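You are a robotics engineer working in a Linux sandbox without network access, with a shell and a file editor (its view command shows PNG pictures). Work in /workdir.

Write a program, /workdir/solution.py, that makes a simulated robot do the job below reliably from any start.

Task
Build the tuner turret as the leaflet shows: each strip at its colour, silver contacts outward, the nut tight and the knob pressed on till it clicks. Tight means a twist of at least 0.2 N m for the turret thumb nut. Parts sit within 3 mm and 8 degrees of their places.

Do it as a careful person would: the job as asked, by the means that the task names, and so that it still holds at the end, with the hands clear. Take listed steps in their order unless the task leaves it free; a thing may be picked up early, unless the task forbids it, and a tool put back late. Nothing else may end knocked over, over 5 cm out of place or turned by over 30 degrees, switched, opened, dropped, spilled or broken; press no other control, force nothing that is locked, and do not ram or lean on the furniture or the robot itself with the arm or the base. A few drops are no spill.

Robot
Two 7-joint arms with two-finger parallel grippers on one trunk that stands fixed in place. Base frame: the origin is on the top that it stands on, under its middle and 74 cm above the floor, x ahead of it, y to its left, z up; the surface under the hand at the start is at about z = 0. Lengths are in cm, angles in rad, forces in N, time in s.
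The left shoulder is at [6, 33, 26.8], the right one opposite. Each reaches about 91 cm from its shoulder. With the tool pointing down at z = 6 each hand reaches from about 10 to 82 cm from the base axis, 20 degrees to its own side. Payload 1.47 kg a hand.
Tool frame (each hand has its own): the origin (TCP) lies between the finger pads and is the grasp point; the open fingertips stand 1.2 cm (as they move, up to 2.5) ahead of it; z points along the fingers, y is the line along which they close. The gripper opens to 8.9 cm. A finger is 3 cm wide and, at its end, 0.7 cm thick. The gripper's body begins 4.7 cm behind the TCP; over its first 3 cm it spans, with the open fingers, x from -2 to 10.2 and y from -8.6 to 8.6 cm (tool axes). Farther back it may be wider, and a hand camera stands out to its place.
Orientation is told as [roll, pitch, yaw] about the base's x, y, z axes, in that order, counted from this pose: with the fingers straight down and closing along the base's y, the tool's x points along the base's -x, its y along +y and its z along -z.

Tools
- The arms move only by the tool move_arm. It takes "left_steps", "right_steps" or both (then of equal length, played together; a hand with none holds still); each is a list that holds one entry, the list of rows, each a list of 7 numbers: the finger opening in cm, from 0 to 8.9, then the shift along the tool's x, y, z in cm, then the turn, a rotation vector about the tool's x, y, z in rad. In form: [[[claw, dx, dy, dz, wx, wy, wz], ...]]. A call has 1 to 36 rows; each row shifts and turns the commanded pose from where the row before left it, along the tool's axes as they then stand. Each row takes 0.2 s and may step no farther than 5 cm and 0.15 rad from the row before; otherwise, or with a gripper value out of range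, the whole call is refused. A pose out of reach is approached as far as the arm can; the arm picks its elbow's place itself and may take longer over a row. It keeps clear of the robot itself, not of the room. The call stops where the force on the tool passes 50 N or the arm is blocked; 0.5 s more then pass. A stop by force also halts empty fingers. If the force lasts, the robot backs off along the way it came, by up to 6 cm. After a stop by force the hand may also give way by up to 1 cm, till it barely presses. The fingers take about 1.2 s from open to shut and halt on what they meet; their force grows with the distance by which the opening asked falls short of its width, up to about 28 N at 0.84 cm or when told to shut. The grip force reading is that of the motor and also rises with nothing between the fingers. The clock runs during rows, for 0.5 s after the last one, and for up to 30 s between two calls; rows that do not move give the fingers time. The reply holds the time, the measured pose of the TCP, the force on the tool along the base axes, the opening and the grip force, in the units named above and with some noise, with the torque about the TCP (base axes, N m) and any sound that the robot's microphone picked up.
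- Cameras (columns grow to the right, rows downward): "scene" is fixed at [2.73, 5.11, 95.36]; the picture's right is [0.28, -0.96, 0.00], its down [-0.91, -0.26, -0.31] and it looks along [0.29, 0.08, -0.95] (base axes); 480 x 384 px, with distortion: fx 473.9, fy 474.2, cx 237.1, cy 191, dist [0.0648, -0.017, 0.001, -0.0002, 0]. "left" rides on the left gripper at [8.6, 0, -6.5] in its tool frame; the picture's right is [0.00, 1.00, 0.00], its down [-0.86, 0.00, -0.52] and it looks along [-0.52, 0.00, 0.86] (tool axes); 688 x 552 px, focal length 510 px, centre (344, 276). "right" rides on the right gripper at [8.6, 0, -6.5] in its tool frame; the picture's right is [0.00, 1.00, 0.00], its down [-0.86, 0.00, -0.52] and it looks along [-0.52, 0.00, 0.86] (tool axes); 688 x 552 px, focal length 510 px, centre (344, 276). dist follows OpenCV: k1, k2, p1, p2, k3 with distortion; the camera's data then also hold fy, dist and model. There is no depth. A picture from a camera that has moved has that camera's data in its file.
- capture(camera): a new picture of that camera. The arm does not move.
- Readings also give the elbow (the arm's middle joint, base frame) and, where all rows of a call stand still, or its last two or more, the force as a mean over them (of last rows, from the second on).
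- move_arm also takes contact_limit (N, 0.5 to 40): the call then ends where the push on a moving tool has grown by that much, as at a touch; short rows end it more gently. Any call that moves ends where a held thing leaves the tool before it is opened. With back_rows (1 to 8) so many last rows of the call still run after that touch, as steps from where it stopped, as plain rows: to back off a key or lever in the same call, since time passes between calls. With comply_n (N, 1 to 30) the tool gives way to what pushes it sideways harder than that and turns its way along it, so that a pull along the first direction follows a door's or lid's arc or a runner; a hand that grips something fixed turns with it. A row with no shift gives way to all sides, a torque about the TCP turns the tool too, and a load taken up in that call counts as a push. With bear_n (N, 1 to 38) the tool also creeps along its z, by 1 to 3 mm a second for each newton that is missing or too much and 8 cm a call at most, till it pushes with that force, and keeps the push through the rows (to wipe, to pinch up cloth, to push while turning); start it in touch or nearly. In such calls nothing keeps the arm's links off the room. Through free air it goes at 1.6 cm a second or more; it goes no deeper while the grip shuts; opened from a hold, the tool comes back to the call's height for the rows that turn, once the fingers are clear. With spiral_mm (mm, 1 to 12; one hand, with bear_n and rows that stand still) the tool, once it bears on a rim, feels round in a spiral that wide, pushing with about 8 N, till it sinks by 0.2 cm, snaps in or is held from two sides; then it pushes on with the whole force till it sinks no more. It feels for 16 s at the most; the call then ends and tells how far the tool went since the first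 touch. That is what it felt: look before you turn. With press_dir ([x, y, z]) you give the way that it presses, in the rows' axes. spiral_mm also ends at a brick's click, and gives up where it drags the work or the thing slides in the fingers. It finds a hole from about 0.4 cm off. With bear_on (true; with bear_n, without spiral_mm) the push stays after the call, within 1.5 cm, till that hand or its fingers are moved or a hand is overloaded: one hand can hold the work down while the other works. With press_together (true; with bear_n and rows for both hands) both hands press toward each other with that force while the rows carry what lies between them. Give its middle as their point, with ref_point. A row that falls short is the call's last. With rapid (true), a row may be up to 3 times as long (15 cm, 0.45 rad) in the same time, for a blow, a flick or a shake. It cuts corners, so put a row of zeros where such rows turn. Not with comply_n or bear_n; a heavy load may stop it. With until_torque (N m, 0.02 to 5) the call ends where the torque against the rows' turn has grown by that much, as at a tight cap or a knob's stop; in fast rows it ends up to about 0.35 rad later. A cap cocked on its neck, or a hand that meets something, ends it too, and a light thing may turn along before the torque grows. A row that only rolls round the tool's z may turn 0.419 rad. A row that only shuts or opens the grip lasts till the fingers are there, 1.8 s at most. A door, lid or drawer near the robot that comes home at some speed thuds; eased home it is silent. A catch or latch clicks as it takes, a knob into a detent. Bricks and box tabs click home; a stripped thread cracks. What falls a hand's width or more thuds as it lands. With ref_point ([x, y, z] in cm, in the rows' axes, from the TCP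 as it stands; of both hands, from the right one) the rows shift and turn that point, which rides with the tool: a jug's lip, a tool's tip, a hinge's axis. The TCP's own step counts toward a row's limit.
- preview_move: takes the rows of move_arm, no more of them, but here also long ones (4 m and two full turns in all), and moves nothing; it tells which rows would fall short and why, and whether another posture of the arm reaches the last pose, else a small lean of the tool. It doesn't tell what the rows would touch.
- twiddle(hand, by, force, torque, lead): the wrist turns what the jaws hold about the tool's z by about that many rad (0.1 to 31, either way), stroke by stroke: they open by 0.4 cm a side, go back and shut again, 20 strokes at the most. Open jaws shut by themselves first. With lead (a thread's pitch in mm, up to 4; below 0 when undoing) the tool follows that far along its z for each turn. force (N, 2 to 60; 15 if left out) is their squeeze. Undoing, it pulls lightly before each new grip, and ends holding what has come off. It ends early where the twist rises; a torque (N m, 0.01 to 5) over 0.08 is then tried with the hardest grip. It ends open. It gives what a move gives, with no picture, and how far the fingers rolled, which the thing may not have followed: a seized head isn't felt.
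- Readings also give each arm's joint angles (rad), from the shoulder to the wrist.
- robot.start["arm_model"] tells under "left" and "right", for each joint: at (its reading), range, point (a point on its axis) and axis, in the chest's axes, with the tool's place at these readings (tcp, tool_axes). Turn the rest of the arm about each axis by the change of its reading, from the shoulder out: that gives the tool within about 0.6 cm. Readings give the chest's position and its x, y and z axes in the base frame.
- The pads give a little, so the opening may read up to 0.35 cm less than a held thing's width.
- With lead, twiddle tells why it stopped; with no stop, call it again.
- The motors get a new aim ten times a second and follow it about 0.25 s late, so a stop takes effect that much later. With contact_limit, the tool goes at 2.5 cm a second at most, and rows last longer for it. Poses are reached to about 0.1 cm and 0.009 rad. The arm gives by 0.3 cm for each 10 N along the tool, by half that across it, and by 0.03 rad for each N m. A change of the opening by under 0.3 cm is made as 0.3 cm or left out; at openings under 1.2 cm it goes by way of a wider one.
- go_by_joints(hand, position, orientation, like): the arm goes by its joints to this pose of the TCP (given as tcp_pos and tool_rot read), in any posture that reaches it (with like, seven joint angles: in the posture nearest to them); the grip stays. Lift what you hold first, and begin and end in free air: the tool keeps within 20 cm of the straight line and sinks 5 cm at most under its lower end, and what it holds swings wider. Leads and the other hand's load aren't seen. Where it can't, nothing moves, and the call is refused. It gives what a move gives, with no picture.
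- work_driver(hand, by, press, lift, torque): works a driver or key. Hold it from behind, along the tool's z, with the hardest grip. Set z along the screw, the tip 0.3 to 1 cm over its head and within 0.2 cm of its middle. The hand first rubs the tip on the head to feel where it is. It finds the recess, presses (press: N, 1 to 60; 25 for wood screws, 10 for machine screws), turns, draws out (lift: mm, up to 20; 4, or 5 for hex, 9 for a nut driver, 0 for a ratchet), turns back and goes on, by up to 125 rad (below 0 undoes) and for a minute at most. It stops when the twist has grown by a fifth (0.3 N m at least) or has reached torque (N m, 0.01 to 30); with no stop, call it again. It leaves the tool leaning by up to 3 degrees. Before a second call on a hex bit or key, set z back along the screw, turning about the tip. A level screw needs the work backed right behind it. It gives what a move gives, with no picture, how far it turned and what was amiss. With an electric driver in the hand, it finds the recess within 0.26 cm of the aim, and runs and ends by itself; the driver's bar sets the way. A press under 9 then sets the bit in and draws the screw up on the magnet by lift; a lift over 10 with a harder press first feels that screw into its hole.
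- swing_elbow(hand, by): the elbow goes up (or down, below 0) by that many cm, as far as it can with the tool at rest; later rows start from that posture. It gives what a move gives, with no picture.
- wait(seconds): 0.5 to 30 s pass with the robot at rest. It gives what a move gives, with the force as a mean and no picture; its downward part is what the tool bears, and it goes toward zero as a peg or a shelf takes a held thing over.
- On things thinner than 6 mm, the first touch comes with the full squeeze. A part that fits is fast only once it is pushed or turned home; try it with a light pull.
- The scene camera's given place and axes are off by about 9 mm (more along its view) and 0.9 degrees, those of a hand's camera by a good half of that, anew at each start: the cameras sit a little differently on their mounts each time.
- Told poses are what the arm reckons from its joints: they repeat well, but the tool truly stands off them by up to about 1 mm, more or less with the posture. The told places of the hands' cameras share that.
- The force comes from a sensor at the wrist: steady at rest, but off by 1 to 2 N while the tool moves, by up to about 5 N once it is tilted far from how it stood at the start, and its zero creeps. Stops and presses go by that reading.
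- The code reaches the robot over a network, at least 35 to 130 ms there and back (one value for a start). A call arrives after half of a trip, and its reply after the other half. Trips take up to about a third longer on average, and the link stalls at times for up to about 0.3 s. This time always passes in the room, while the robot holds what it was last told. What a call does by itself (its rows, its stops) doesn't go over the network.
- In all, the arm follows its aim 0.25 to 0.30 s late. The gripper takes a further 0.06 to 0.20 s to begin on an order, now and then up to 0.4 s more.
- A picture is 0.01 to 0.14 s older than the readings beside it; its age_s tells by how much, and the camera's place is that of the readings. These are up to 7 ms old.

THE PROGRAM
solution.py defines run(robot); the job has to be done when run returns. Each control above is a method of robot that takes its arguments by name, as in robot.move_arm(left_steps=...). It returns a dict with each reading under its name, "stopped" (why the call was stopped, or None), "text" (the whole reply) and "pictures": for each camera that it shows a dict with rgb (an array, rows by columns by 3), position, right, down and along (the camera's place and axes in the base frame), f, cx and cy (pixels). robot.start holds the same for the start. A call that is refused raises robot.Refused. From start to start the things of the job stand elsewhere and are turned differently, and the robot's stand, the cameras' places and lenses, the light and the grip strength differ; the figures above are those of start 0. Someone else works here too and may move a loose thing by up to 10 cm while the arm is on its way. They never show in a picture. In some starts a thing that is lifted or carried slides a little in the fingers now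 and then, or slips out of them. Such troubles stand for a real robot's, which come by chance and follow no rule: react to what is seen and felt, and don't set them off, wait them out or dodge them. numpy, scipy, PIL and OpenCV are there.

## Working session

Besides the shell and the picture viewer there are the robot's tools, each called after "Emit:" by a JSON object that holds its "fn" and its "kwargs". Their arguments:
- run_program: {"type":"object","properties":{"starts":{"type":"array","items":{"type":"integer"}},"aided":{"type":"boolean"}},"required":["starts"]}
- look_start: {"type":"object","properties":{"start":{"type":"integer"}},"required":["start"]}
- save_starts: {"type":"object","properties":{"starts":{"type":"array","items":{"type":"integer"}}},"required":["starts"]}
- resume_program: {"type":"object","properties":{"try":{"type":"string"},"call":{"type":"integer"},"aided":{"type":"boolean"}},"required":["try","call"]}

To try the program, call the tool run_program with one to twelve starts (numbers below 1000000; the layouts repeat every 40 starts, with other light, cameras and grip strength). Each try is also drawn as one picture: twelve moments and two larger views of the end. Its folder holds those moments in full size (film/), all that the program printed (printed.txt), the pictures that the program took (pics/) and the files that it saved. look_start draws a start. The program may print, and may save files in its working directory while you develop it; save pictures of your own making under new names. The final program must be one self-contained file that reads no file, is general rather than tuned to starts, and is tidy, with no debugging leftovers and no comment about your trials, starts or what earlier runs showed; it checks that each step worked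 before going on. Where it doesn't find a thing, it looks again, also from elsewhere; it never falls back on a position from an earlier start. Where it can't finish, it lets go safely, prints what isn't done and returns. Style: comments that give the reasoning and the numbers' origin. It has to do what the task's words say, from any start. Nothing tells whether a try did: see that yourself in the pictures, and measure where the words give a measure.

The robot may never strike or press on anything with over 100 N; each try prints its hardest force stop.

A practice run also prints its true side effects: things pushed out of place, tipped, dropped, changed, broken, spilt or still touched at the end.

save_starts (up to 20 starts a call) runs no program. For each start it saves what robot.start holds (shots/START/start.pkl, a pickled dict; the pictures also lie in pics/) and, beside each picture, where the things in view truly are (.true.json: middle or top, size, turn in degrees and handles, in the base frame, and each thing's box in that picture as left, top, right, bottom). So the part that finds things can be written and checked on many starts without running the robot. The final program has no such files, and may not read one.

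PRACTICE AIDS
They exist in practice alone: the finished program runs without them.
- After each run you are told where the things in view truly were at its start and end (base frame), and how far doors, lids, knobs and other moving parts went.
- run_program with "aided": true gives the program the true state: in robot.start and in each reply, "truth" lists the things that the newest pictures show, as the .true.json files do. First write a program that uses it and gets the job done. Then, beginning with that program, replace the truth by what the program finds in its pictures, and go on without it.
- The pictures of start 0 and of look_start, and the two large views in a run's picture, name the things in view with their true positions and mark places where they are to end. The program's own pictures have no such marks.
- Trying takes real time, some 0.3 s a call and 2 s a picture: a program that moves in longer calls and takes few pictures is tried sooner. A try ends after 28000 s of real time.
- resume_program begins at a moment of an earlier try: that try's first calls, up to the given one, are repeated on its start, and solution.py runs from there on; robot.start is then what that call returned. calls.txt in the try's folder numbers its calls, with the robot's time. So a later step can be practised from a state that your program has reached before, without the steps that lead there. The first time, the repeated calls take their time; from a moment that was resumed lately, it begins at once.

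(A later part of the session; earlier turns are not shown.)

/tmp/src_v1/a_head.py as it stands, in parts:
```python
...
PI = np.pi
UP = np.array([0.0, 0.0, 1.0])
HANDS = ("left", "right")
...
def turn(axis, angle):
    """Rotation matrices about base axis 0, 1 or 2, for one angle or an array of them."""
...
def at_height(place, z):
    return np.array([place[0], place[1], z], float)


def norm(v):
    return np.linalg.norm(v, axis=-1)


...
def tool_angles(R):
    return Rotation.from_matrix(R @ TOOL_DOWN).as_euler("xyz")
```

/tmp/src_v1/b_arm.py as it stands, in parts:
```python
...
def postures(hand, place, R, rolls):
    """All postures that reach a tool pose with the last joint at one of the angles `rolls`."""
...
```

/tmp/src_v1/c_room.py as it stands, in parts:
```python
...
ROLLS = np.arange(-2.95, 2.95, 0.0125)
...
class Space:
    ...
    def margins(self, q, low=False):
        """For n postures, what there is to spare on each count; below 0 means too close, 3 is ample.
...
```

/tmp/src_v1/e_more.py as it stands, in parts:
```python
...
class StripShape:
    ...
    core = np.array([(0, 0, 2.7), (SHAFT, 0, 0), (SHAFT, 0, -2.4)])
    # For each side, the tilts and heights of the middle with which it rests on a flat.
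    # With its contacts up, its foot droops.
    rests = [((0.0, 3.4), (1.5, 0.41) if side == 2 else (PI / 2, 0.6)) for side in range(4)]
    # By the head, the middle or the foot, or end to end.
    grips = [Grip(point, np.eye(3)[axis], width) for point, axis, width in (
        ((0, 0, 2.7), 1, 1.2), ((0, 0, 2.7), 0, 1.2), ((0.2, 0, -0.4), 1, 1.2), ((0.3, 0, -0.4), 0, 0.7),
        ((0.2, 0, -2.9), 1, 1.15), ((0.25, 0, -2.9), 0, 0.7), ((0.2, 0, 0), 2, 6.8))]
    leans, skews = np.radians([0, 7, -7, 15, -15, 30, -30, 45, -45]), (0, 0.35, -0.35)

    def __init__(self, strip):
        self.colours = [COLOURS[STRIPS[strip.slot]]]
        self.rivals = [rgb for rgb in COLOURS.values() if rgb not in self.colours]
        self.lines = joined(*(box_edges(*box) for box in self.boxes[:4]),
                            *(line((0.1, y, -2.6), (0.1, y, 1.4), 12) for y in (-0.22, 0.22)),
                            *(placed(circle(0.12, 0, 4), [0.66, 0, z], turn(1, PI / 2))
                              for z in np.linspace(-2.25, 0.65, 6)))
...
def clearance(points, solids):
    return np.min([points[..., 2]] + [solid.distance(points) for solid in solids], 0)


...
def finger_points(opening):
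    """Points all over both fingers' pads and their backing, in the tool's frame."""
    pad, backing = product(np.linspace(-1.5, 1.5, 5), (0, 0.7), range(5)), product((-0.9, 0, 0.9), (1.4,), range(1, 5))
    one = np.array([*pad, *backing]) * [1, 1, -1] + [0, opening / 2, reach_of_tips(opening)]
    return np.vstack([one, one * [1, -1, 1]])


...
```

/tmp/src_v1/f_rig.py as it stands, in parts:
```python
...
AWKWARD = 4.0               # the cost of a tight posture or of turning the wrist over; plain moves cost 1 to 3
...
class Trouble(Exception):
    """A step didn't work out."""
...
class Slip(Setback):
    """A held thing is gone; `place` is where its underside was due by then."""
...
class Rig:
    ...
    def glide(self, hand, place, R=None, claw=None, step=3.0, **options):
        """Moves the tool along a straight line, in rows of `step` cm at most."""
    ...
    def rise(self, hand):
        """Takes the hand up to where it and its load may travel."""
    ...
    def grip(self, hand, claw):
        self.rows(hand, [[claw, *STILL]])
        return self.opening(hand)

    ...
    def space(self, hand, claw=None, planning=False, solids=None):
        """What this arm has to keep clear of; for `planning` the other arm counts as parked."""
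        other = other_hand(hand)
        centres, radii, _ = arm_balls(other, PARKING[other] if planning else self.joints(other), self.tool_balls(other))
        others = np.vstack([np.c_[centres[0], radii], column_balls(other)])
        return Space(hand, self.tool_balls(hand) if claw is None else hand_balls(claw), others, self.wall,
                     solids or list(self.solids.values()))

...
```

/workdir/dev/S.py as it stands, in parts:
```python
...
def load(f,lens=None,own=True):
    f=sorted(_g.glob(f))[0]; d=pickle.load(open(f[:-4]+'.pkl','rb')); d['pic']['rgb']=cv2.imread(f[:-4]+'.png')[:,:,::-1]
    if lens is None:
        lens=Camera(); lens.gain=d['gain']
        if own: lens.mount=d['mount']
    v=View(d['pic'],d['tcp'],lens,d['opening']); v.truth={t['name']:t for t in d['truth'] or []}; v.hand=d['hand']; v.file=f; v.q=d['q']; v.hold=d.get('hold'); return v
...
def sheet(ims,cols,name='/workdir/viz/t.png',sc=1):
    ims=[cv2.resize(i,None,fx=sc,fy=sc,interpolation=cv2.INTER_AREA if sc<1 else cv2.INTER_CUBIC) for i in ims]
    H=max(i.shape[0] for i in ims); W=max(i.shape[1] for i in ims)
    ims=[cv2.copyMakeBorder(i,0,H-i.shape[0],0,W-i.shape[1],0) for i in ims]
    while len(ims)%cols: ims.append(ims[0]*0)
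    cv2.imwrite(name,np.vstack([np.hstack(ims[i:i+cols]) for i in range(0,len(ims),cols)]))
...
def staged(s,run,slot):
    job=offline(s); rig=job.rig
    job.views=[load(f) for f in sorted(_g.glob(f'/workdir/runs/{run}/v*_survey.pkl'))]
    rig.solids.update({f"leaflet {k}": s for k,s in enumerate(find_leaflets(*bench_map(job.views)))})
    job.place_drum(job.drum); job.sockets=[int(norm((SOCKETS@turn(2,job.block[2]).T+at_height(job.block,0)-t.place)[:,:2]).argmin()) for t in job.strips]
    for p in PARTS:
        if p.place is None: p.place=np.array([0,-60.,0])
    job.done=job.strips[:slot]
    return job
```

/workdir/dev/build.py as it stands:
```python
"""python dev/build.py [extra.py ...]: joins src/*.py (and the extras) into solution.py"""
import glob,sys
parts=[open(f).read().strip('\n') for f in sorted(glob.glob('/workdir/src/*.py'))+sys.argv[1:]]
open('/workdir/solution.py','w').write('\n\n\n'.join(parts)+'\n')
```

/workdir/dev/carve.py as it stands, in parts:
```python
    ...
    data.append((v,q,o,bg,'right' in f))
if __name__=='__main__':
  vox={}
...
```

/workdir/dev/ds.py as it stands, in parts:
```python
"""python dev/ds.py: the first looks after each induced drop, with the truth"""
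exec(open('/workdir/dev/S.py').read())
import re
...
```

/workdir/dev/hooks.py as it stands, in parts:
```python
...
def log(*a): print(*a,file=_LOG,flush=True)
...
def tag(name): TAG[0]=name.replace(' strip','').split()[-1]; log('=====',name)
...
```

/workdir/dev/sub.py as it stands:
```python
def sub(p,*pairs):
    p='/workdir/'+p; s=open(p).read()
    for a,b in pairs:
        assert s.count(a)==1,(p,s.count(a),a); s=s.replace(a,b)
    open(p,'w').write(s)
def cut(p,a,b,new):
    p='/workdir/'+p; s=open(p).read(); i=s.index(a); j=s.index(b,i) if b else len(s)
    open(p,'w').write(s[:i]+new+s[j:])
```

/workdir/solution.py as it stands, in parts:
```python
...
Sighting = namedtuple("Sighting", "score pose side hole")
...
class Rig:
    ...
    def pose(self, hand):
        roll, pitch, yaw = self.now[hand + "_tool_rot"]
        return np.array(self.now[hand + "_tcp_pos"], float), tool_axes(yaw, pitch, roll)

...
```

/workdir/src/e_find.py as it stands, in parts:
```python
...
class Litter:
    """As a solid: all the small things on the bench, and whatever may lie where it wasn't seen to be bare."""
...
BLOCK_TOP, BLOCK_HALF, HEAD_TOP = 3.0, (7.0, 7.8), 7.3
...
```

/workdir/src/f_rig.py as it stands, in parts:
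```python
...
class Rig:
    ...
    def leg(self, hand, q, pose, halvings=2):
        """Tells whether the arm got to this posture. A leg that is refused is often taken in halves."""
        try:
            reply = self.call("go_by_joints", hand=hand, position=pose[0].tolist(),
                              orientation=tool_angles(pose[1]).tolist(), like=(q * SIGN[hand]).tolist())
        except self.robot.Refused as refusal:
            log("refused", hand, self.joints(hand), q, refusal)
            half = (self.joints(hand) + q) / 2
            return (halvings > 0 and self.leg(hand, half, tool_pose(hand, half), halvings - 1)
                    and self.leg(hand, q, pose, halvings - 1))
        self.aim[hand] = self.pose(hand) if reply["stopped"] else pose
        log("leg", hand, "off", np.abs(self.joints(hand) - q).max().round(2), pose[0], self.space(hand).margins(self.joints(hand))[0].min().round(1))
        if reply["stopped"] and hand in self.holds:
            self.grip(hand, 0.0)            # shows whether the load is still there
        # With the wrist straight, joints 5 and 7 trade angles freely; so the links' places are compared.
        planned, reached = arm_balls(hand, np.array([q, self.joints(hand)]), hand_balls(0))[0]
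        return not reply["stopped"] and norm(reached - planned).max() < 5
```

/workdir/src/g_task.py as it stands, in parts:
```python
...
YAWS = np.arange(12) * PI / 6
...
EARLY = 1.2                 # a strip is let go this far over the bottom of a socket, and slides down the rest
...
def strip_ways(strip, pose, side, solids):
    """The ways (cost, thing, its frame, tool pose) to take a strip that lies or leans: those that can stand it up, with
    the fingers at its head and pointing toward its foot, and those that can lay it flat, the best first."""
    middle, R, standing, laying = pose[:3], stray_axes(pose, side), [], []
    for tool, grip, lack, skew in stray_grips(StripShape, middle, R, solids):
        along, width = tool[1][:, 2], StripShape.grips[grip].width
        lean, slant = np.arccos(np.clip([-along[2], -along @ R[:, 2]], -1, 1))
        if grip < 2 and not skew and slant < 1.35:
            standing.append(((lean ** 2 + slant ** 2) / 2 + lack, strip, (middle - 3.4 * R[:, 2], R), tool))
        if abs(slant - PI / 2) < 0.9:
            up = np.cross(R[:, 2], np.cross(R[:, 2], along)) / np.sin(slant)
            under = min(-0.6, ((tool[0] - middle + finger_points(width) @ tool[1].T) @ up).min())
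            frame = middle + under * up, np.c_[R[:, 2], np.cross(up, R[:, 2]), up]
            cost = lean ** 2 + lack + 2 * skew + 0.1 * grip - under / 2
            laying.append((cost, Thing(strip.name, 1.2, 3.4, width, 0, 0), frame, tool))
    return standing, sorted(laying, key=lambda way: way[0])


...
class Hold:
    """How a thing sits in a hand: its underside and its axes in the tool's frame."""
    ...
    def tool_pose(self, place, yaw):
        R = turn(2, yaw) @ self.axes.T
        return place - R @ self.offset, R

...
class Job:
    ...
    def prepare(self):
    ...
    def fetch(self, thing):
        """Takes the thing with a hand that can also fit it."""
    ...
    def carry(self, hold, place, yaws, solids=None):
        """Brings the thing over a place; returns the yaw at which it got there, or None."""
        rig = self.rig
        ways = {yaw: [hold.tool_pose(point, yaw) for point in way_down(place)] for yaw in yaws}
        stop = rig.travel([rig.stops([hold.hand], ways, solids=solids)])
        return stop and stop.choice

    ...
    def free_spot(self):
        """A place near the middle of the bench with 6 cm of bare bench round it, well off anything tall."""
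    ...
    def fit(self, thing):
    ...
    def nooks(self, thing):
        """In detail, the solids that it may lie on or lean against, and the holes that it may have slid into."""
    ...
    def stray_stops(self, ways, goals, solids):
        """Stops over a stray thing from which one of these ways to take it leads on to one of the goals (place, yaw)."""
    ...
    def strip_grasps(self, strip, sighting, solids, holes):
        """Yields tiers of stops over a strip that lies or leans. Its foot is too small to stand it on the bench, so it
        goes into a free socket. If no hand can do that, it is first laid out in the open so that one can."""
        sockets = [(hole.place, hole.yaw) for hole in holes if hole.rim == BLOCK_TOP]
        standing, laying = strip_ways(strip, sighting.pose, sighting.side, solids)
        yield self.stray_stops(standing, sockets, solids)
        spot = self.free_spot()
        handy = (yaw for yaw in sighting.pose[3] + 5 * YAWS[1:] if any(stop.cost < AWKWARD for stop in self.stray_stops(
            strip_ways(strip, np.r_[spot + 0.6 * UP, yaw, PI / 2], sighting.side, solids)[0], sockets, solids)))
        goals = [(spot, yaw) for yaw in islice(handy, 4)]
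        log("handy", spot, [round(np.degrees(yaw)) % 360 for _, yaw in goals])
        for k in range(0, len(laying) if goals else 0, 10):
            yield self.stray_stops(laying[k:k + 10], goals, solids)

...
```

```bash
cd /workdir && cat > /tmp/q1.py <<'E'
exec(open('/workdir/dev/S.py').read())
import json
D='/workdir/runs/048_start1011/pics/'
def raw(n):
    f=_g.glob(D+f'{n:03d}_*.png')[0]; j=json.load(open(f[:-4]+'.json')); j['rgb']=cv2.imread(f)[:,:,::-1]; return j
if __name__=='__main__':
    ims=[]
    for n in (130,163,169,179,212,226,251,270,295,336,380,421,484,526,569,586):
        j=raw(n); P=np.array([34,21,0.5])-j['position']; z=P@j['along']; c=(j['cx']+j['f']*(P@j['right'])/z,j['cy']+j['f']*(P@j['down'])/z)
        # top-down map
        g=np.stack(np.meshgrid(np.arange(48,18,-0.1),np.arange(36,6,-0.1),indexing='ij'),-1); P=np.concatenate([g,np.full(g.shape[:2]+(1,),0.6)],-1)-j['position']; z=P@j['along']
        im=cv2.remap(np.ascontiguousarray(j['rgb'][:,:,::-1]),(j['cx']+j['f']*(P@j['right'])/z).astype(np.float32),(j['cy']+j['f']*(P@j['down'])/z).astype(np.float32),cv2.INTER_LINEAR)
        im=(255*(im/255)**0.7).astype(np.uint8); cv2.putText(im,str(n),(4,18),0,0.6,(0,255,255),2); ims.append(im)
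    sheet(ims,4)
E
python /tmp/q1.py
```

```text
(no output)
```

View /workdir/viz/t.png

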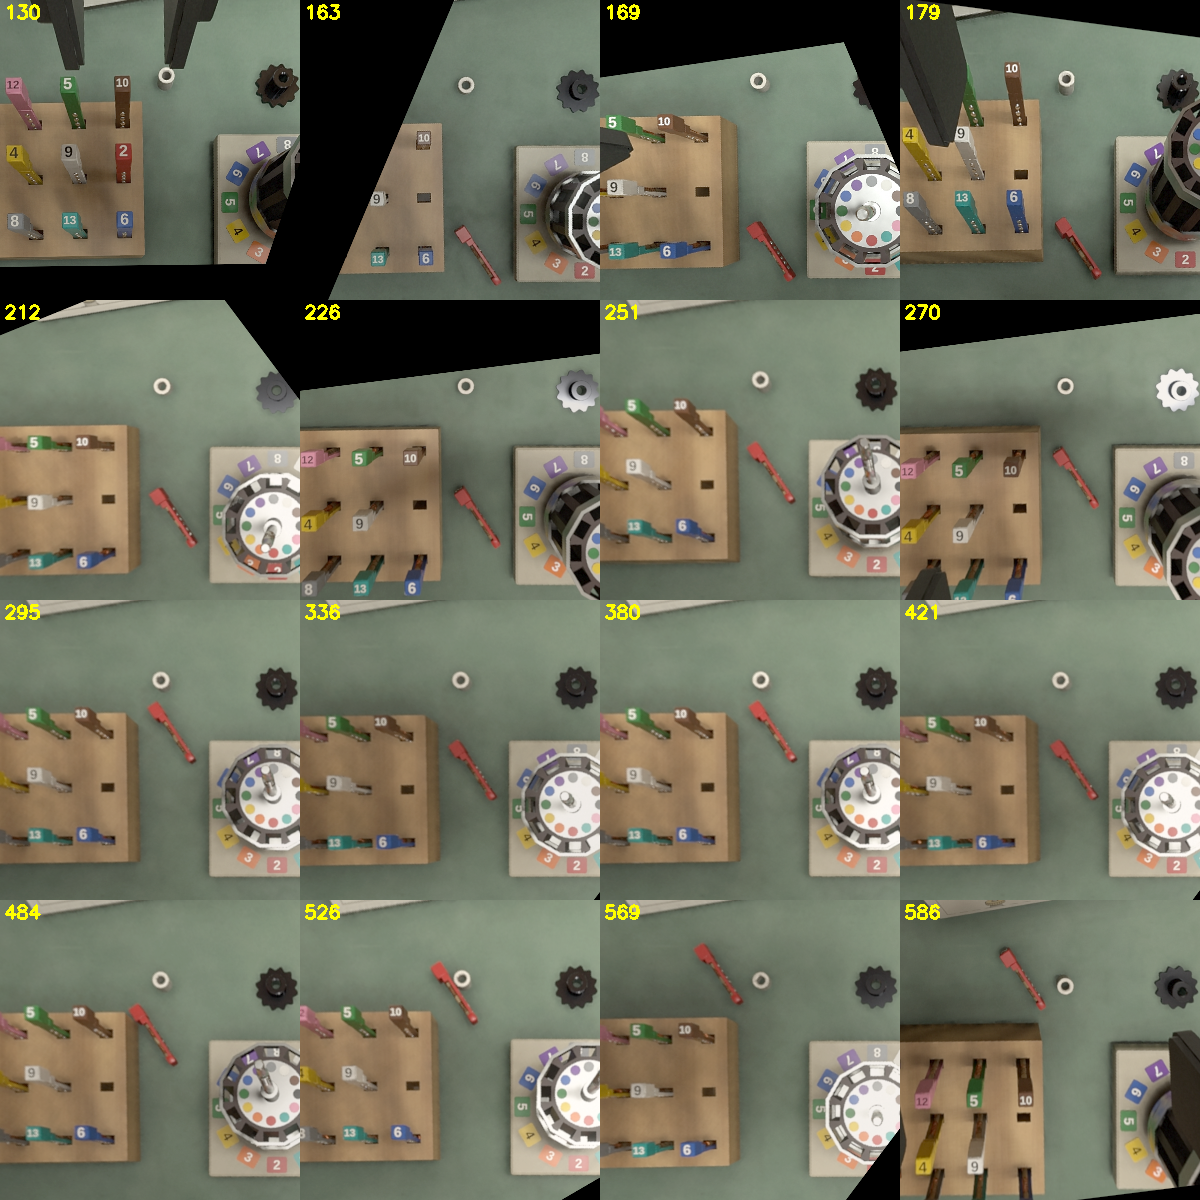

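```bash
cd /workdir && cat > /tmp/q2.py <<'E'
exec(open('/workdir/dev/S.py').read())
import time
job=staged(171,'046_start171',0); strip=job.strips[0]
solids,holes=job.nooks(strip); spot=job.free_spot(); print(spot,job.block,job.rig.wall)
for k,s in enumerate(solids): 
    if s.top==HEAD_TOP and norm(s.place[:2]-strip.place[:2])<7: print(11+k,s.place,s.top)
sockets=[(h.place,h.yaw) for h in holes if h.rim==BLOCK_TOP]
for side in (0,1):
    standing=strip_ways(strip,np.r_[spot+0.6*UP,PI/2,PI/2],side,solids)[0]
    print('side',side,len(standing))
    for cost,thing,frame,tool in standing:
        hold=Hold(thing,'left',tool,frame); out=[]
        for place,yaw in sockets:
            end,axes=hold.tool_pose(place+EARLY*UP,yaw)
            fingers=end+np.vstack([finger_points(1.2),finger_points(2.2)])@axes.T
            o=[tool_angles(axes),round(float(clearance(fingers,solids).min()),2)]
            for h in HANDS:
                q=postures(h,end,axes,ROLLS)
                if len(q):
                    m=job.rig.space(h,1.2,True,solids).margins(q,True); k=m.min(1).argmax(); o.append((h[0],int(m[k].argmin()),round(float(m[k].min()),1)))
            out.append(o)
        print(round(cost,2),tool_angles(tool[1]),*out[0],'|',*out[1])
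E
time python /tmp/q2.py | cut -c1-200
```

```text
[34.  -4.2  0. ] [28.83 29.9  -3.12] 53.761182732185866
29 [33.87 27.99  0.  ] 7.3
30 [23.94 23.81  0.  ] 7.3
33 [28.87 27.9   0.  ] 7.3
34 [33.94 23.99  0.  ] 7.3
37 [23.87 27.81  0.  ] 7.3
side 0 6
1.3 [0.   0.26 1.57] [ 0.   -1.31 -3.12] 0.22 ('l', 15, -25.1) | [-0.   -1.31  0.02] -0.0 ('l', 7, -23.1) ('r', 7, -23.1)
1.27 [0.   0.52 1.57] [ 0.   -1.05 -3.12] 0.35 ('l', 15, -6.8) | [ 0.   -1.05  0.02] 0.23 ('l', 3, -6.3) ('r', 6, -3.4)
1.23 [-0.    0.79  1.57] [ 0.   -0.79 -3.12] 0.77 ('l', 3, 5.4) ('r', 10, 2.0) | [-0.   -0.79  0.02] 0.49 ('l', 3, -8.6) ('r', 6, -3.2)
1.3 [ 0.   -0.26 -1.57] [0.   1.31 0.02] 0.22 ('l', 15, -25.1) | [ 0.    1.31 -3.12] -0.0 ('l', 10, -4.2) ('r', 6, -3.3)
1.27 [ 0.   -0.52 -1.57] [-0.    1.05  0.02] 0.35 ('l', 15, -6.8) | [ 0.    1.05 -3.12] 0.23 ('l', 3, -5.3) ('r', 6, -3.4)
1.23 [ 0.   -0.79 -1.57] [0.   0.79 0.02] 0.77 ('l', 8, 3.1) ('r', 10, 2.0) | [ 0.    0.79 -3.12] 0.49 ('l', 3, -8.6) ('r', 6, -3.2)
side 1 6
1.3 [0.   0.26 1.57] [-0.   -1.31  1.59] 1.93 ('l', 7, -23.1) ('r', 7, -23.1) | [ 0.   -1.31 -1.55] -0.42 ('l', 7, -23.1)
1.27 [0.   0.52 1.57] [ 0.   -1.05  1.59] 1.99 ('l', 13, -12.0) ('r', 13, -12.0) | [ 0.   -1.05 -1.55] -0.15 ('l', 35, -9.2)
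1.23 [-0.    0.79  1.57] [ 0.   -0.79  1.59] 2.04 ('l', 13, -12.3) ('r', 13, -12.3) | [-0.   -0.79 -1.55] 0.31 ('l', 35, -6.6)
1.3 [ 0.   -0.26 -1.57] [ 0.    1.31 -1.55] 1.93 ('l', 13, -12.3) ('r', 13, -12.3) | [0.   1.31 1.59] -0.42 ('l', 35, -4.6)
1.27 [ 0.   -0.52 -1.57] [-0.    1.05 -1.55] 1.99 ('l', 12, -9.1) ('r', 12, -9.1) | [-0.    1.05  1.59] -0.15 ('l', 1, 0.1)
1.23 [ 0.   -0.79 -1.57] [ 0.    0.79 -1.55] 2.04 ('l', 12, 0.9) ('r', 12, 0.9) | [0.   0.79 1.59] 0.31 ('l', 8, 2.0)
real	0m11.886s
user	0m11.450s
sys	0m0.661s
```

```bash
cd /workdir && python - <<'E'
exec(open('dev/sub.py').read())
sub('src/e_more.py',('np.radians([0, 7, -7, 15, -15, 30, -30, 45, -45])','np.radians([0, 7, -7, 15, -15, 30, -30, 45, -45, 54, 62])'))
E
python /tmp/q2.py | cut -c1-200 | grep -A12 "side 1"; ls -d runs/04[4-7]_* runs/04[0-3]_* | sed 's/runs\///' | awk -F'start' '{print $2%40, $0}' | sort -n -u -k1,1 | tr '\n' ';'
```

```text
side 1 8
1.3 [0.   0.26 1.57] [-0.   -1.31  1.59] 1.93 ('l', 7, -23.1) ('r', 7, -23.1) | [ 0.   -1.31 -1.55] -0.42 ('l', 7, -23.1)
1.27 [0.   0.52 1.57] [ 0.   -1.05  1.59] 1.99 ('l', 13, -12.0) ('r', 13, -12.0) | [ 0.   -1.05 -1.55] -0.15 ('l', 35, -9.2)
1.23 [-0.    0.79  1.57] [ 0.   -0.79  1.59] 2.04 ('l', 13, -12.3) ('r', 13, -12.3) | [-0.   -0.79 -1.55] 0.31 ('l', 35, -6.6)
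1.23 [0.   0.94 1.57] [ 0.   -0.63  1.59] 1.92 ('l', 13, -6.0) ('r', 13, -6.0) | [ 0.   -0.63 -1.55] 0.27 ('l', 35, -4.0)
1.27 [-0.    1.08  1.57] [-0.   -0.49  1.59] 2.08 ('l', 13, 3.3) ('r', 13, 3.3) | [-0.   -0.49 -1.55] 0.68 ('l', 0, 2.5)
1.3 [ 0.   -0.26 -1.57] [ 0.    1.31 -1.55] 1.93 ('l', 13, -12.3) ('r', 13, -12.3) | [0.   1.31 1.59] -0.42 ('l', 35, -4.6)
1.27 [ 0.   -0.52 -1.57] [-0.    1.05 -1.55] 1.99 ('l', 12, -9.1) ('r', 12, -9.1) | [-0.    1.05  1.59] -0.15 ('l', 1, 0.1)
1.23 [ 0.   -0.79 -1.57] [ 0.    0.79 -1.55] 2.04 ('l', 12, 0.9) ('r', 12, 0.9) | [0.   0.79 1.59] 0.31 ('l', 8, 2.0)
0 040_start120;1 040_start121;2 040_start122;3 040_start123;4 040_start124;5 040_start125;6 040_start126;7 040_start127;8 040_start128;9 043_start129;10 042_start130;11 043_start131;12 043_start132;13 043_start133;14 043_start134;15 043_start135;16 043_start136;17 042_start137;18 043_start138;19 043_start139;20 042_start140;21 042_start141;22 042_start142;23 043_start143;24 043_start144;25 040_start105;26 043_start146;27 044_start147;28 044_start148;29 040_start109;30 040_start110;31 042_start151;32 042_start152;33 044_start153;34 044_start154;35 044_start155;36 044_start156;37 044_start157;38 044_start158;39 044_start159;
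```

```bash
cd /workdir && cat > /tmp/q3.py <<'E'
exec(open('/workdir/dev/S.py').read())
import time
runs={}
for d in sorted(_g.glob('/workdir/runs/04[0-7]_*')):
    if _g.glob(d+'/v*_survey.pkl'): runs[int(d[-3:])%40]=d.split('/')[-1]
part=int(sys.argv[1])
for lay in range(part,40,2):
    t=time.time()
    try: job=staged(lay,runs[lay],0)
    except Exception as e: print(lay,'stage',repr(e)[:60]); continue
    spot=job.free_spot(); out=[]
    for slot,side in ((0,1),(0,0),(1,1)):
        job.done=job.strips[:slot]; strip=job.strips[slot]
        solids,holes=job.nooks(strip); sockets=[(h.place,h.yaw) for h in holes if h.rim==BLOCK_TOP]
        best=99
        for n,yaw in enumerate(PI/2+5*YAWS):
            best=min([best]+[s.cost for s in job.stray_stops(strip_ways(strip,np.r_[spot+0.6*UP,yaw,PI/2],side,solids)[0],sockets,solids)])
            if best<AWKWARD: break
        out.append((n,round(float(best),1)))
    print(lay,spot[:2],job.block,out,round(time.time()-t),flush=True)
E
(OMP_NUM_THREADS=1 timeout 330 python /tmp/q3.py 0 > /tmp/q3_0.txt 2>&1 & OMP_NUM_THREADS=1 timeout 330 python /tmp/q3.py 1 > /tmp/q3_1.txt 2>&1; wait); sort -n /tmp/q3_?.txt
```

```text
0 [33.6 -3.8] [25.95 29.89 -3.58] [(1, 1.3), (1, 1.3), (1, 1.3)] 42
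1 [35.2  6. ] [28.05 25.11 -2.81] [(0, 1.3), (0, 1.6), (0, 1.3)] 14
2 [32.  4.] [26.66 45.3  -3.21] [(7, 1.4), (0, 1.2), (7, 1.4)] 108
3 [35.2  6. ] [31.03 23.9  -3.12] [(0, 1.3), (6, 2.5), (0, 1.3)] 56
4 [29.4  5. ] [31.35 49.31 -3.47] [(8, 2.1), (0, 1.5), (8, 2.1)] 116
5 [32.  -4.6] [24.8  30.2  -3.19] [(4, 1.6), (1, 1.6), (4, 1.9)] 78
7 [20.  -4.6] [22.8  28.   -3.09] [(4, 1.3), (4, 1.4), (4, 2.1)] 76
9 [33.   4.6] [33.15 37.69 -3.58] [(1, 1.6), (0, 1.6), (1, 1.6)] 36
```

```bash
cd /workdir && python - <<'E'
exec(open('dev/sub.py').read())
sub('src/g_task.py',
('''            standing.append(((lean ** 2 + slant ** 2) / 2 + lack, strip, (middle - 3.4 * R[:, 2], R), tool))
''','''            # Over 45 degrees the hand comes close to the bench, but at the socket its camera then clears the other strips.
            cost = (lean ** 2 + slant ** 2) / 2 + 3 * max(0, lean - 0.8) + lack
            standing.append((cost, strip, (middle - 3.4 * R[:, 2], R), tool))
'''),
('''        yield self.stray_stops(standing, sockets, solids)
        spot = self.free_spot()
''','''        littered = solids + [Litter(self.views)]
        yield self.stray_stops(standing, sockets, littered)
        spot = self.free_spot()
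'''),
('''sighting.side, solids)[0], sockets, solids)))''','''sighting.side, solids)[0], sockets, littered)))'''))
E
cat > dev/x_first.py <<'E'
def run(robot):
    job=Job(robot); rig=job.rig; job.prepare()
    look_round=job.look_round
    def capped(*a):
        if rig.now['time_s']>800: raise Trouble('time cap')
        return look_round(*a)
    job.look_round=capped
    for thing in job.strips[:1]:
        tag(thing.name)
        try:
            job.fit(thing); log('FITTED',thing.name,rig.now['time_s']); job.done.append(thing)
        except Trouble as e:
            log('TROUBLE',e); print(thing.name,e); break
E
python dev/build.py dev/hooks.py dev/x_first.py
```

```text
(no output)
```

Emit:
{"fn": "run_program", "kwargs": {"starts": [1011], "aided": true}}

```text
start 1011: the program ran to its end; ended at 202 s after 128 calls; force stops 0; side effects: none; picture: runs/049_start1011/film.png
truly, at the start (base frame, cm): red channel strip middle [28.9, 23.9, 3.9], turned -89.0 degrees; orange channel strip middle [23.7, 35.8, 3.9], turned -89.0 degrees; yellow channel strip middle [28.8, 31.9, 3.9], turned -89.0 degrees; green channel strip middle [33.9, 28.0, 3.9], turned -89.0 degrees; blue channel strip middle [23.9, 23.8, 3.9], turned -89.0 degrees; purple channel strip middle [33.7, 36.0, 3.9], turned -89.0 degrees; grey channel strip middle [23.8, 31.8, 3.9], turned -89.0 degrees; white channel strip middle [28.9, 27.9, 3.9], turned -89.0 degrees; brown channel strip middle [33.9, 24.0, 3.9], turned -89.0 degrees; black channel strip middle [28.7, 35.9, 3.9], turned -89.0 degrees; pink channel strip middle [33.8, 32.0, 3.9], turned -89.0 degrees; teal channel strip middle [23.9, 27.8, 3.9], turned -89.0 degrees; retaining plate middle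 [32.8, -12.6, 0.7], turned -147.0 degrees; detent star middle [39.4, 8.1, 0.6], turned -41.0 degrees; nylon collar middle [39.9, 19.6, 0.5], turned -130.0 degrees; turret thumb nut middle [12.9, 8.1, 0.7], turned 158.0 degrees
truly, at the end (base frame, cm): red channel strip middle [23.7, 7.9, 6.2], turned -90.0 degrees; orange channel strip middle [23.7, 35.8, 3.9], turned -89.0 degrees; yellow channel strip middle [28.8, 31.9, 3.9], turned -89.0 degrees; green channel strip middle [33.9, 28.0, 3.9], turned -89.0 degrees; blue channel strip middle [23.9, 23.8, 3.9], turned -89.0 degrees; purple channel strip middle [33.7, 36.0, 3.9], turned -89.0 degrees; grey channel strip middle [23.8, 31.8, 3.9], turned -89.0 degrees; white channel strip middle [28.9, 27.9, 3.9], turned -89.0 degrees; brown channel strip middle [33.9, 24.0, 3.9], turned -89.0 degrees; black channel strip middle [28.7, 35.9, 3.9], turned -89.0 degrees; pink channel strip middle [33.8, 32.0, 3.9], turned -89.0 degrees; teal channel strip middle [23.9, 27.8, 3.9], turned -89.0 degrees; retaining plate middle [32.8, -12.6, 0.7], turned -147.0 degrees; detent star middle [39.4, 8.1, 0.6], turned -41.0 degrees; nylon collar middle [39.9, 19.6, 0.5], turned -130.0 degrees; turret thumb nut middle [12.9, 8.1, 0.7], turned 158.0 degrees
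```

```bash
cd /workdir; grep -h "^STRAY\|^rake\|^handy\|^SETBACK\|^TROUBLE\|^facing\|^stray [lr]\|^FITTED\|^SLID\|^LOST" runs/049_*/log.txt | cut -c1-170 | head -30
```

```text
FITTED red strip 201.7
```

```bash
cd /workdir && cat > dev/x_side.py <<'E'
def run(robot):
    job=Job(robot); rig=job.rig; job.prepare()
    look_round=job.look_round; fetch=job.fetch
    def capped(*a):
        if rig.now['time_s']>1000: raise Trouble('time cap')
        return look_round(*a)
    job.look_round=capped
    def dropping(thing):
        job.fetch=fetch
        hold=fetch(thing); hand=hold.hand
        way=(job.block-job.drum)[:2]; spot=at_height(job.drum[:2]+[-1,10.0],0)
        yaw=job.carry(hold,spot+3*UP,[PI/2,-PI/2])
        place,R=hold.tool_pose(spot+2.5*UP,yaw); rig.glide(hand,place+4*UP,R)
        T=turn(1,0.35); foot=spot+1.0*UP; place,R=hold.tool_pose(foot,yaw)
        rig.glide(hand,foot+T@(place-foot),T@R,step=1.0,contact_limit=5)
        del rig.holds[hand]; rig.grip(hand,3.5); rig.rise(hand)
        tag('dropred'); log('DROP',thing.name,spot)
        raise Slip(thing,spot)
    for thing in job.strips[:1]:
        tag(thing.name); job.fetch=dropping
        try:
            job.fit(thing); log('FITTED',thing.name,rig.now['time_s']); job.done.append(thing)
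        except Trouble as e:
            log('TROUBLE',e); print(thing.name,e); break
E
python dev/build.py dev/hooks.py dev/x_side.py
```

```text
(no output)
```

Emit:
{"fn": "run_program", "kwargs": {"starts": [1011,1005], "aided": true}}

```text
start 1011: the program ran to its end; ended at 461 s after 265 calls; force stops 0; side effects: none; picture: runs/050_start1011/film.png
truly, at the start (base frame, cm): red channel strip middle [28.9, 23.9, 3.9], turned -89.0 degrees; orange channel strip middle [23.7, 35.8, 3.9], turned -89.0 degrees; yellow channel strip middle [28.8, 31.9, 3.9], turned -89.0 degrees; green channel strip middle [33.9, 28.0, 3.9], turned -89.0 degrees; blue channel strip middle [23.9, 23.8, 3.9], turned -89.0 degrees; purple channel strip middle [33.7, 36.0, 3.9], turned -89.0 degrees; grey channel strip middle [23.8, 31.8, 3.9], turned -89.0 degrees; white channel strip middle [28.9, 27.9, 3.9], turned -89.0 degrees; brown channel strip middle [33.9, 24.0, 3.9], turned -89.0 degrees; black channel strip middle [28.7, 35.9, 3.9], turned -89.0 degrees; pink channel strip middle [33.8, 32.0, 3.9], turned -89.0 degrees; teal channel strip middle [23.9, 27.8, 3.9], turned -89.0 degrees; retaining plate middle [32.8, -12.6, 0.7], turned -147.0 degrees; detent star middle [39.4, 8.1, 0.6], turned -41.0 degrees; nylon collar middle [39.9, 19.6, 0.5], turned -130.0 degrees; turret thumb nut middle [12.9, 8.1, 0.7], turned 158.0 degrees
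truly, at the end (base frame, cm): red channel strip middle [23.7, 8.0, 6.2], turned -89.0 degrees; orange channel strip middle [23.7, 35.8, 3.9], turned -89.0 degrees; blue channel strip middle [23.9, 23.8, 3.9], turned -89.0 degrees; grey channel strip middle [23.8, 31.8, 3.9], turned -89.0 degrees; teal channel strip middle [23.8, 27.8, 3.9], turned -89.0 degrees; retaining plate middle [32.8, -12.6, 0.7], turned -147.0 degrees; detent star middle [39.4, 8.1, 0.6], turned -41.0 degrees; turret thumb nut middle [12.9, 8.1, 0.7], turned 158.0 degrees; channel knob middle [10.4, 1.8, 1.0], turned 154.0 degrees; turret drum middle [27.0, 8.0, 8.1], turned -90.0 degrees; strip block middle [28.6, 29.9, 1.5], turned -89.0 degrees; turret leaflet middle [59.5, 13.1, 13.3], turned -80.0 degrees; focus magnet middle [23.0, -27.0, 0.7], turned -90.0 degrees; ion trap middle [30.7, -26.5, 0.5], turned 0.0 degrees

start 1005: the program ran to its end; ended at 501 s after 275 calls; force stops 0; side effects: none; picture: runs/050_start1005/film.png
truly, at the start (base frame, cm): red channel strip middle [24.6, 24.2, 3.9], turned -93.0 degrees; orange channel strip middle [20.1, 36.4, 3.9], turned -93.0 degrees; yellow channel strip middle [24.9, 32.2, 3.9], turned -93.0 degrees; green channel strip middle [29.7, 28.0, 3.9], turned -93.0 degrees; blue channel strip middle [19.6, 24.4, 3.9], turned -93.0 degrees; purple channel strip middle [30.1, 35.9, 3.9], turned -93.0 degrees; grey channel strip middle [19.9, 32.4, 3.9], turned -93.0 degrees; white channel strip middle [24.7, 28.2, 3.9], turned -93.0 degrees; brown channel strip middle [29.6, 24.0, 3.9], turned -93.0 degrees; black channel strip middle [25.1, 36.2, 3.9], turned -93.0 degrees; pink channel strip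 middle [29.9, 32.0, 3.9], turned -93.0 degrees; teal channel strip middle [19.7, 28.4, 3.9], turned -93.0 degrees; retaining plate middle [23.1, -10.0, 0.7], turned -175.0 degrees; detent star middle [30.7, -14.4, 0.6], turned -175.0 degrees; nylon collar middle [36.5, 16.5, 0.5], turned -134.0 degrees; turret thumb nut middle [15.0, -1.8, 0.7], turned 125.0 degrees
truly, at the end (base frame, cm): red channel strip middle [23.7, 8.0, 6.2], turned -91.0 degrees; green channel strip middle [29.7, 28.0, 3.9], turned -93.0 degrees; brown channel strip middle [29.6, 24.0, 3.9], turned -93.0 degrees; retaining plate middle [23.1, -10.0, 0.7], turned -175.0 degrees; detent star middle [30.7, -14.4, 0.6], turned -175.0 degrees; nylon collar middle [36.5, 16.5, 0.5], turned -134.0 degrees; turret thumb nut middle [15.0, -1.8, 0.7], turned 125.0 degrees; channel knob middle [20.5, -17.1, 1.0], turned -93.0 degrees; turret drum middle [27.0, 8.0, 8.1], turned -90.0 degrees; strip block middle [24.6, 30.2, 1.5], turned -93.0 degrees; turret leaflet middle [57.4, 16.2, 13.3], turned -93.0 degrees; focus magnet middle [23.0, -27.0, 0.7], turned -90.0 degrees; ion trap middle [30.7, -26.5, 0.5], turned 0.0 degrees
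```

```bash
cd /workdir; grep -h "^DROP\|^STRAY\|^rake\|^handy\|^SETBACK\|^TROUBLE\|^facing\|^stray [lr]\|^FITTED\|^SLID\|^LOST" runs/050_*/log.txt | cut -c1-170 | head -40
```

```text
DROP red strip [26.05 17.96  0.  ]
SETBACK the red strip slipped out of the fingers [26.05 17.96  0.  ]
STRAY red strip score 2.06 side 1 hole False [29.04 17.85  0.6   6.28  1.57] err [ 0.04 -0.05  0.  ] tilt 90 90
handy [31. -5.  0.] [330]
stray right lay 1.2 0.9 [31.75 17.84  2.94] [ 0.    0.26 -0.  ] [31. -5.  0.] 24.61
SLID red strip 290.7 move_arm [-0.63 -0.06  2.67] dtilt 90 [29.0, 17.7, 2.7] open 1.2
SLID red strip 295.2 go_by_joints [-0.6  -0.04  2.75] dtilt 87 [31.5, 6.4, 19.6] open 1.2
SLID red strip 296.6 go_by_joints [-0.58  0.04  2.68] dtilt 90 [30.9, -4.9, 18.7] open 1.2
STRAY red strip score 2.12 side 1 hole False [31.02 -5.04  0.6   5.77  1.57] err [ 0.02 -0.14  0.  ] tilt 90 90
stray right stand 1.2 2.1 [34.48 -6.98  2.64] [-0.    1.08 -0.51] [24.61 24.17  0.5 ] 3.09
SLID red strip 401.3 move_arm [0.03 0.16 0.27] dtilt 0 [30.9, -4.9, 2.6] open 1.2
facing [24.61 24.17  0.5 ] 3.090641757278443
FITTED red strip 500.5
DROP red strip [26.01 18.04  0.  ]
SETBACK the red strip slipped out of the fingers [26.01 18.04  0.  ]
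STRAY red strip score 2.01 side 1 hole False [29.72 17.85  0.6   6.26  1.57] err [ 0.02 -0.05  0.  ] tilt 90 90
handy [39.4  0.   0. ] [299, 269, 209]
stray right lay 0.7 1.1 [29.33 18.16  2.68] [ 0.    0.   -0.02] [39.4  0.   0. ] 11.5
SLID red strip 277.1 move_arm [-0.02  0.07  2.89] dtilt 90 [29.7, 17.9, 2.5] open 0.81
STRAY red strip score 2.12 side 1 hole False [39.45  0.02  0.6   5.22  1.57] err [-0.05  0.02  0.  ] tilt 90 90
stray right stand 1.2 2.1 [41.37 -3.46  2.64] [ 0.    1.08 -1.07] [28.93 23.9   0.5 ] 3.15
facing [28.93 23.9   0.5 ] 3.151592653589793
FITTED red strip 461.0
```

```bash
cd /workdir && python - <<'E'
exec(open('dev/sub.py').read())
cut('src/g_task.py','''        spot = self.free_spot()
        handy = (''','''        log("handy"''','''        spot, handy, tight = self.free_spot(), [], []
        for yaw in sighting.pose[3] + 5 * np.roll(YAWS, -1):    # steps of 150 degrees spread the first few all round
            ways = strip_ways(strip, np.r_[spot + 0.6 * UP, yaw, PI / 2], sighting.side, solids)[0]
            costs = [stop.cost for stop in self.stray_stops(ways, sockets, littered)]
            if costs:
                (handy if min(costs) < AWKWARD else tight).append((spot, yaw))
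            if len(handy) == 4:
                break
        goals = handy or tight
''')
E
grep -n "def strip_grasps" -A24 src/g_task.py; cat > /tmp/q4.py <<'E'
exec(open('/workdir/dev/S.py').read())
def log(*a):
    if a[0]=='handy': print(*a)
job=staged(171,'046_start171',0); strip=job.strips[0]
solids,holes=job.nooks(strip)
s=Sighting(2,np.array([23.4,18.4,0.6,0.52,PI/2]),1,None)
for k,tier in enumerate(job.strip_grasps(strip,s,solids,holes)):
    print(k,len(tier),tier and min(t.cost for t in tier))
    if tier: break
E
time python /tmp/q4.py && python dev/final.py && python dev/lint.py | cut -c1-100 && cp solution.py /tmp/final_v2.py && cp -r src /tmp/src_v2
```

```text
591:    def strip_grasps(self, strip, sighting, solids, holes):
592-        """Yields tiers of stops over a strip that lies or leans. Its foot is too small to stand it on the bench, so it
593-        goes into a free socket. If no hand can do that, it is first laid out in the open so that one can."""
594-        sockets = [(hole.place, hole.yaw) for hole in holes if hole.rim == BLOCK_TOP]
595-        standing, laying = strip_ways(strip, sighting.pose, sighting.side, solids)
596-        littered = solids + [Litter(self.views)]
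597-        yield self.stray_stops(standing, sockets, littered)
598-        spot, handy, tight = self.free_spot(), [], []
599-        for yaw in sighting.pose[3] + 5 * np.roll(YAWS, -1):    # steps of 150 degrees spread the first few all round
600-            ways = strip_ways(strip, np.r_[spot + 0.6 * UP, yaw, PI / 2], sighting.side, solids)[0]
601-            costs = [stop.cost for stop in self.stray_stops(ways, sockets, littered)]
602-            if costs:
603-                (handy if min(costs) < AWKWARD else tight).append((spot, yaw))
604-            if len(handy) == 4:
605-                break
606-        goals = handy or tight
607-        log("handy", spot, [round(np.degrees(yaw)) % 360 for _, yaw in goals])
608-        for k in range(0, len(laying) if goals else 0, 10):
609-            yield self.stray_stops(laying[k:k + 10], goals, solids)
610-
611-    def part_grasps(self, part, sighting, solids):
612-        """Yields tiers of stops over a part that has to be turned up or brought out into the open."""
613-        spot, litter = self.free_spot(), Litter(self.views)
614-        for ways in part_ways(part, sighting.pose, solids):
615-            for k in range(0, len(ways), 6):
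0 0 []
handy [34.  -4.2  0. ] [330]
1 296 1.005933735127645
unused arg edges sight 1034
unused arg guesses agreed 1097
2333 lines; over 130: [] over 120: 33
['def misses(trial):', 'return np.concatenate([((view.pixels(model(trial, view)[0][use]) - marked) *
real	1m16.102s
user	1m15.665s
sys	0m0.637s
```

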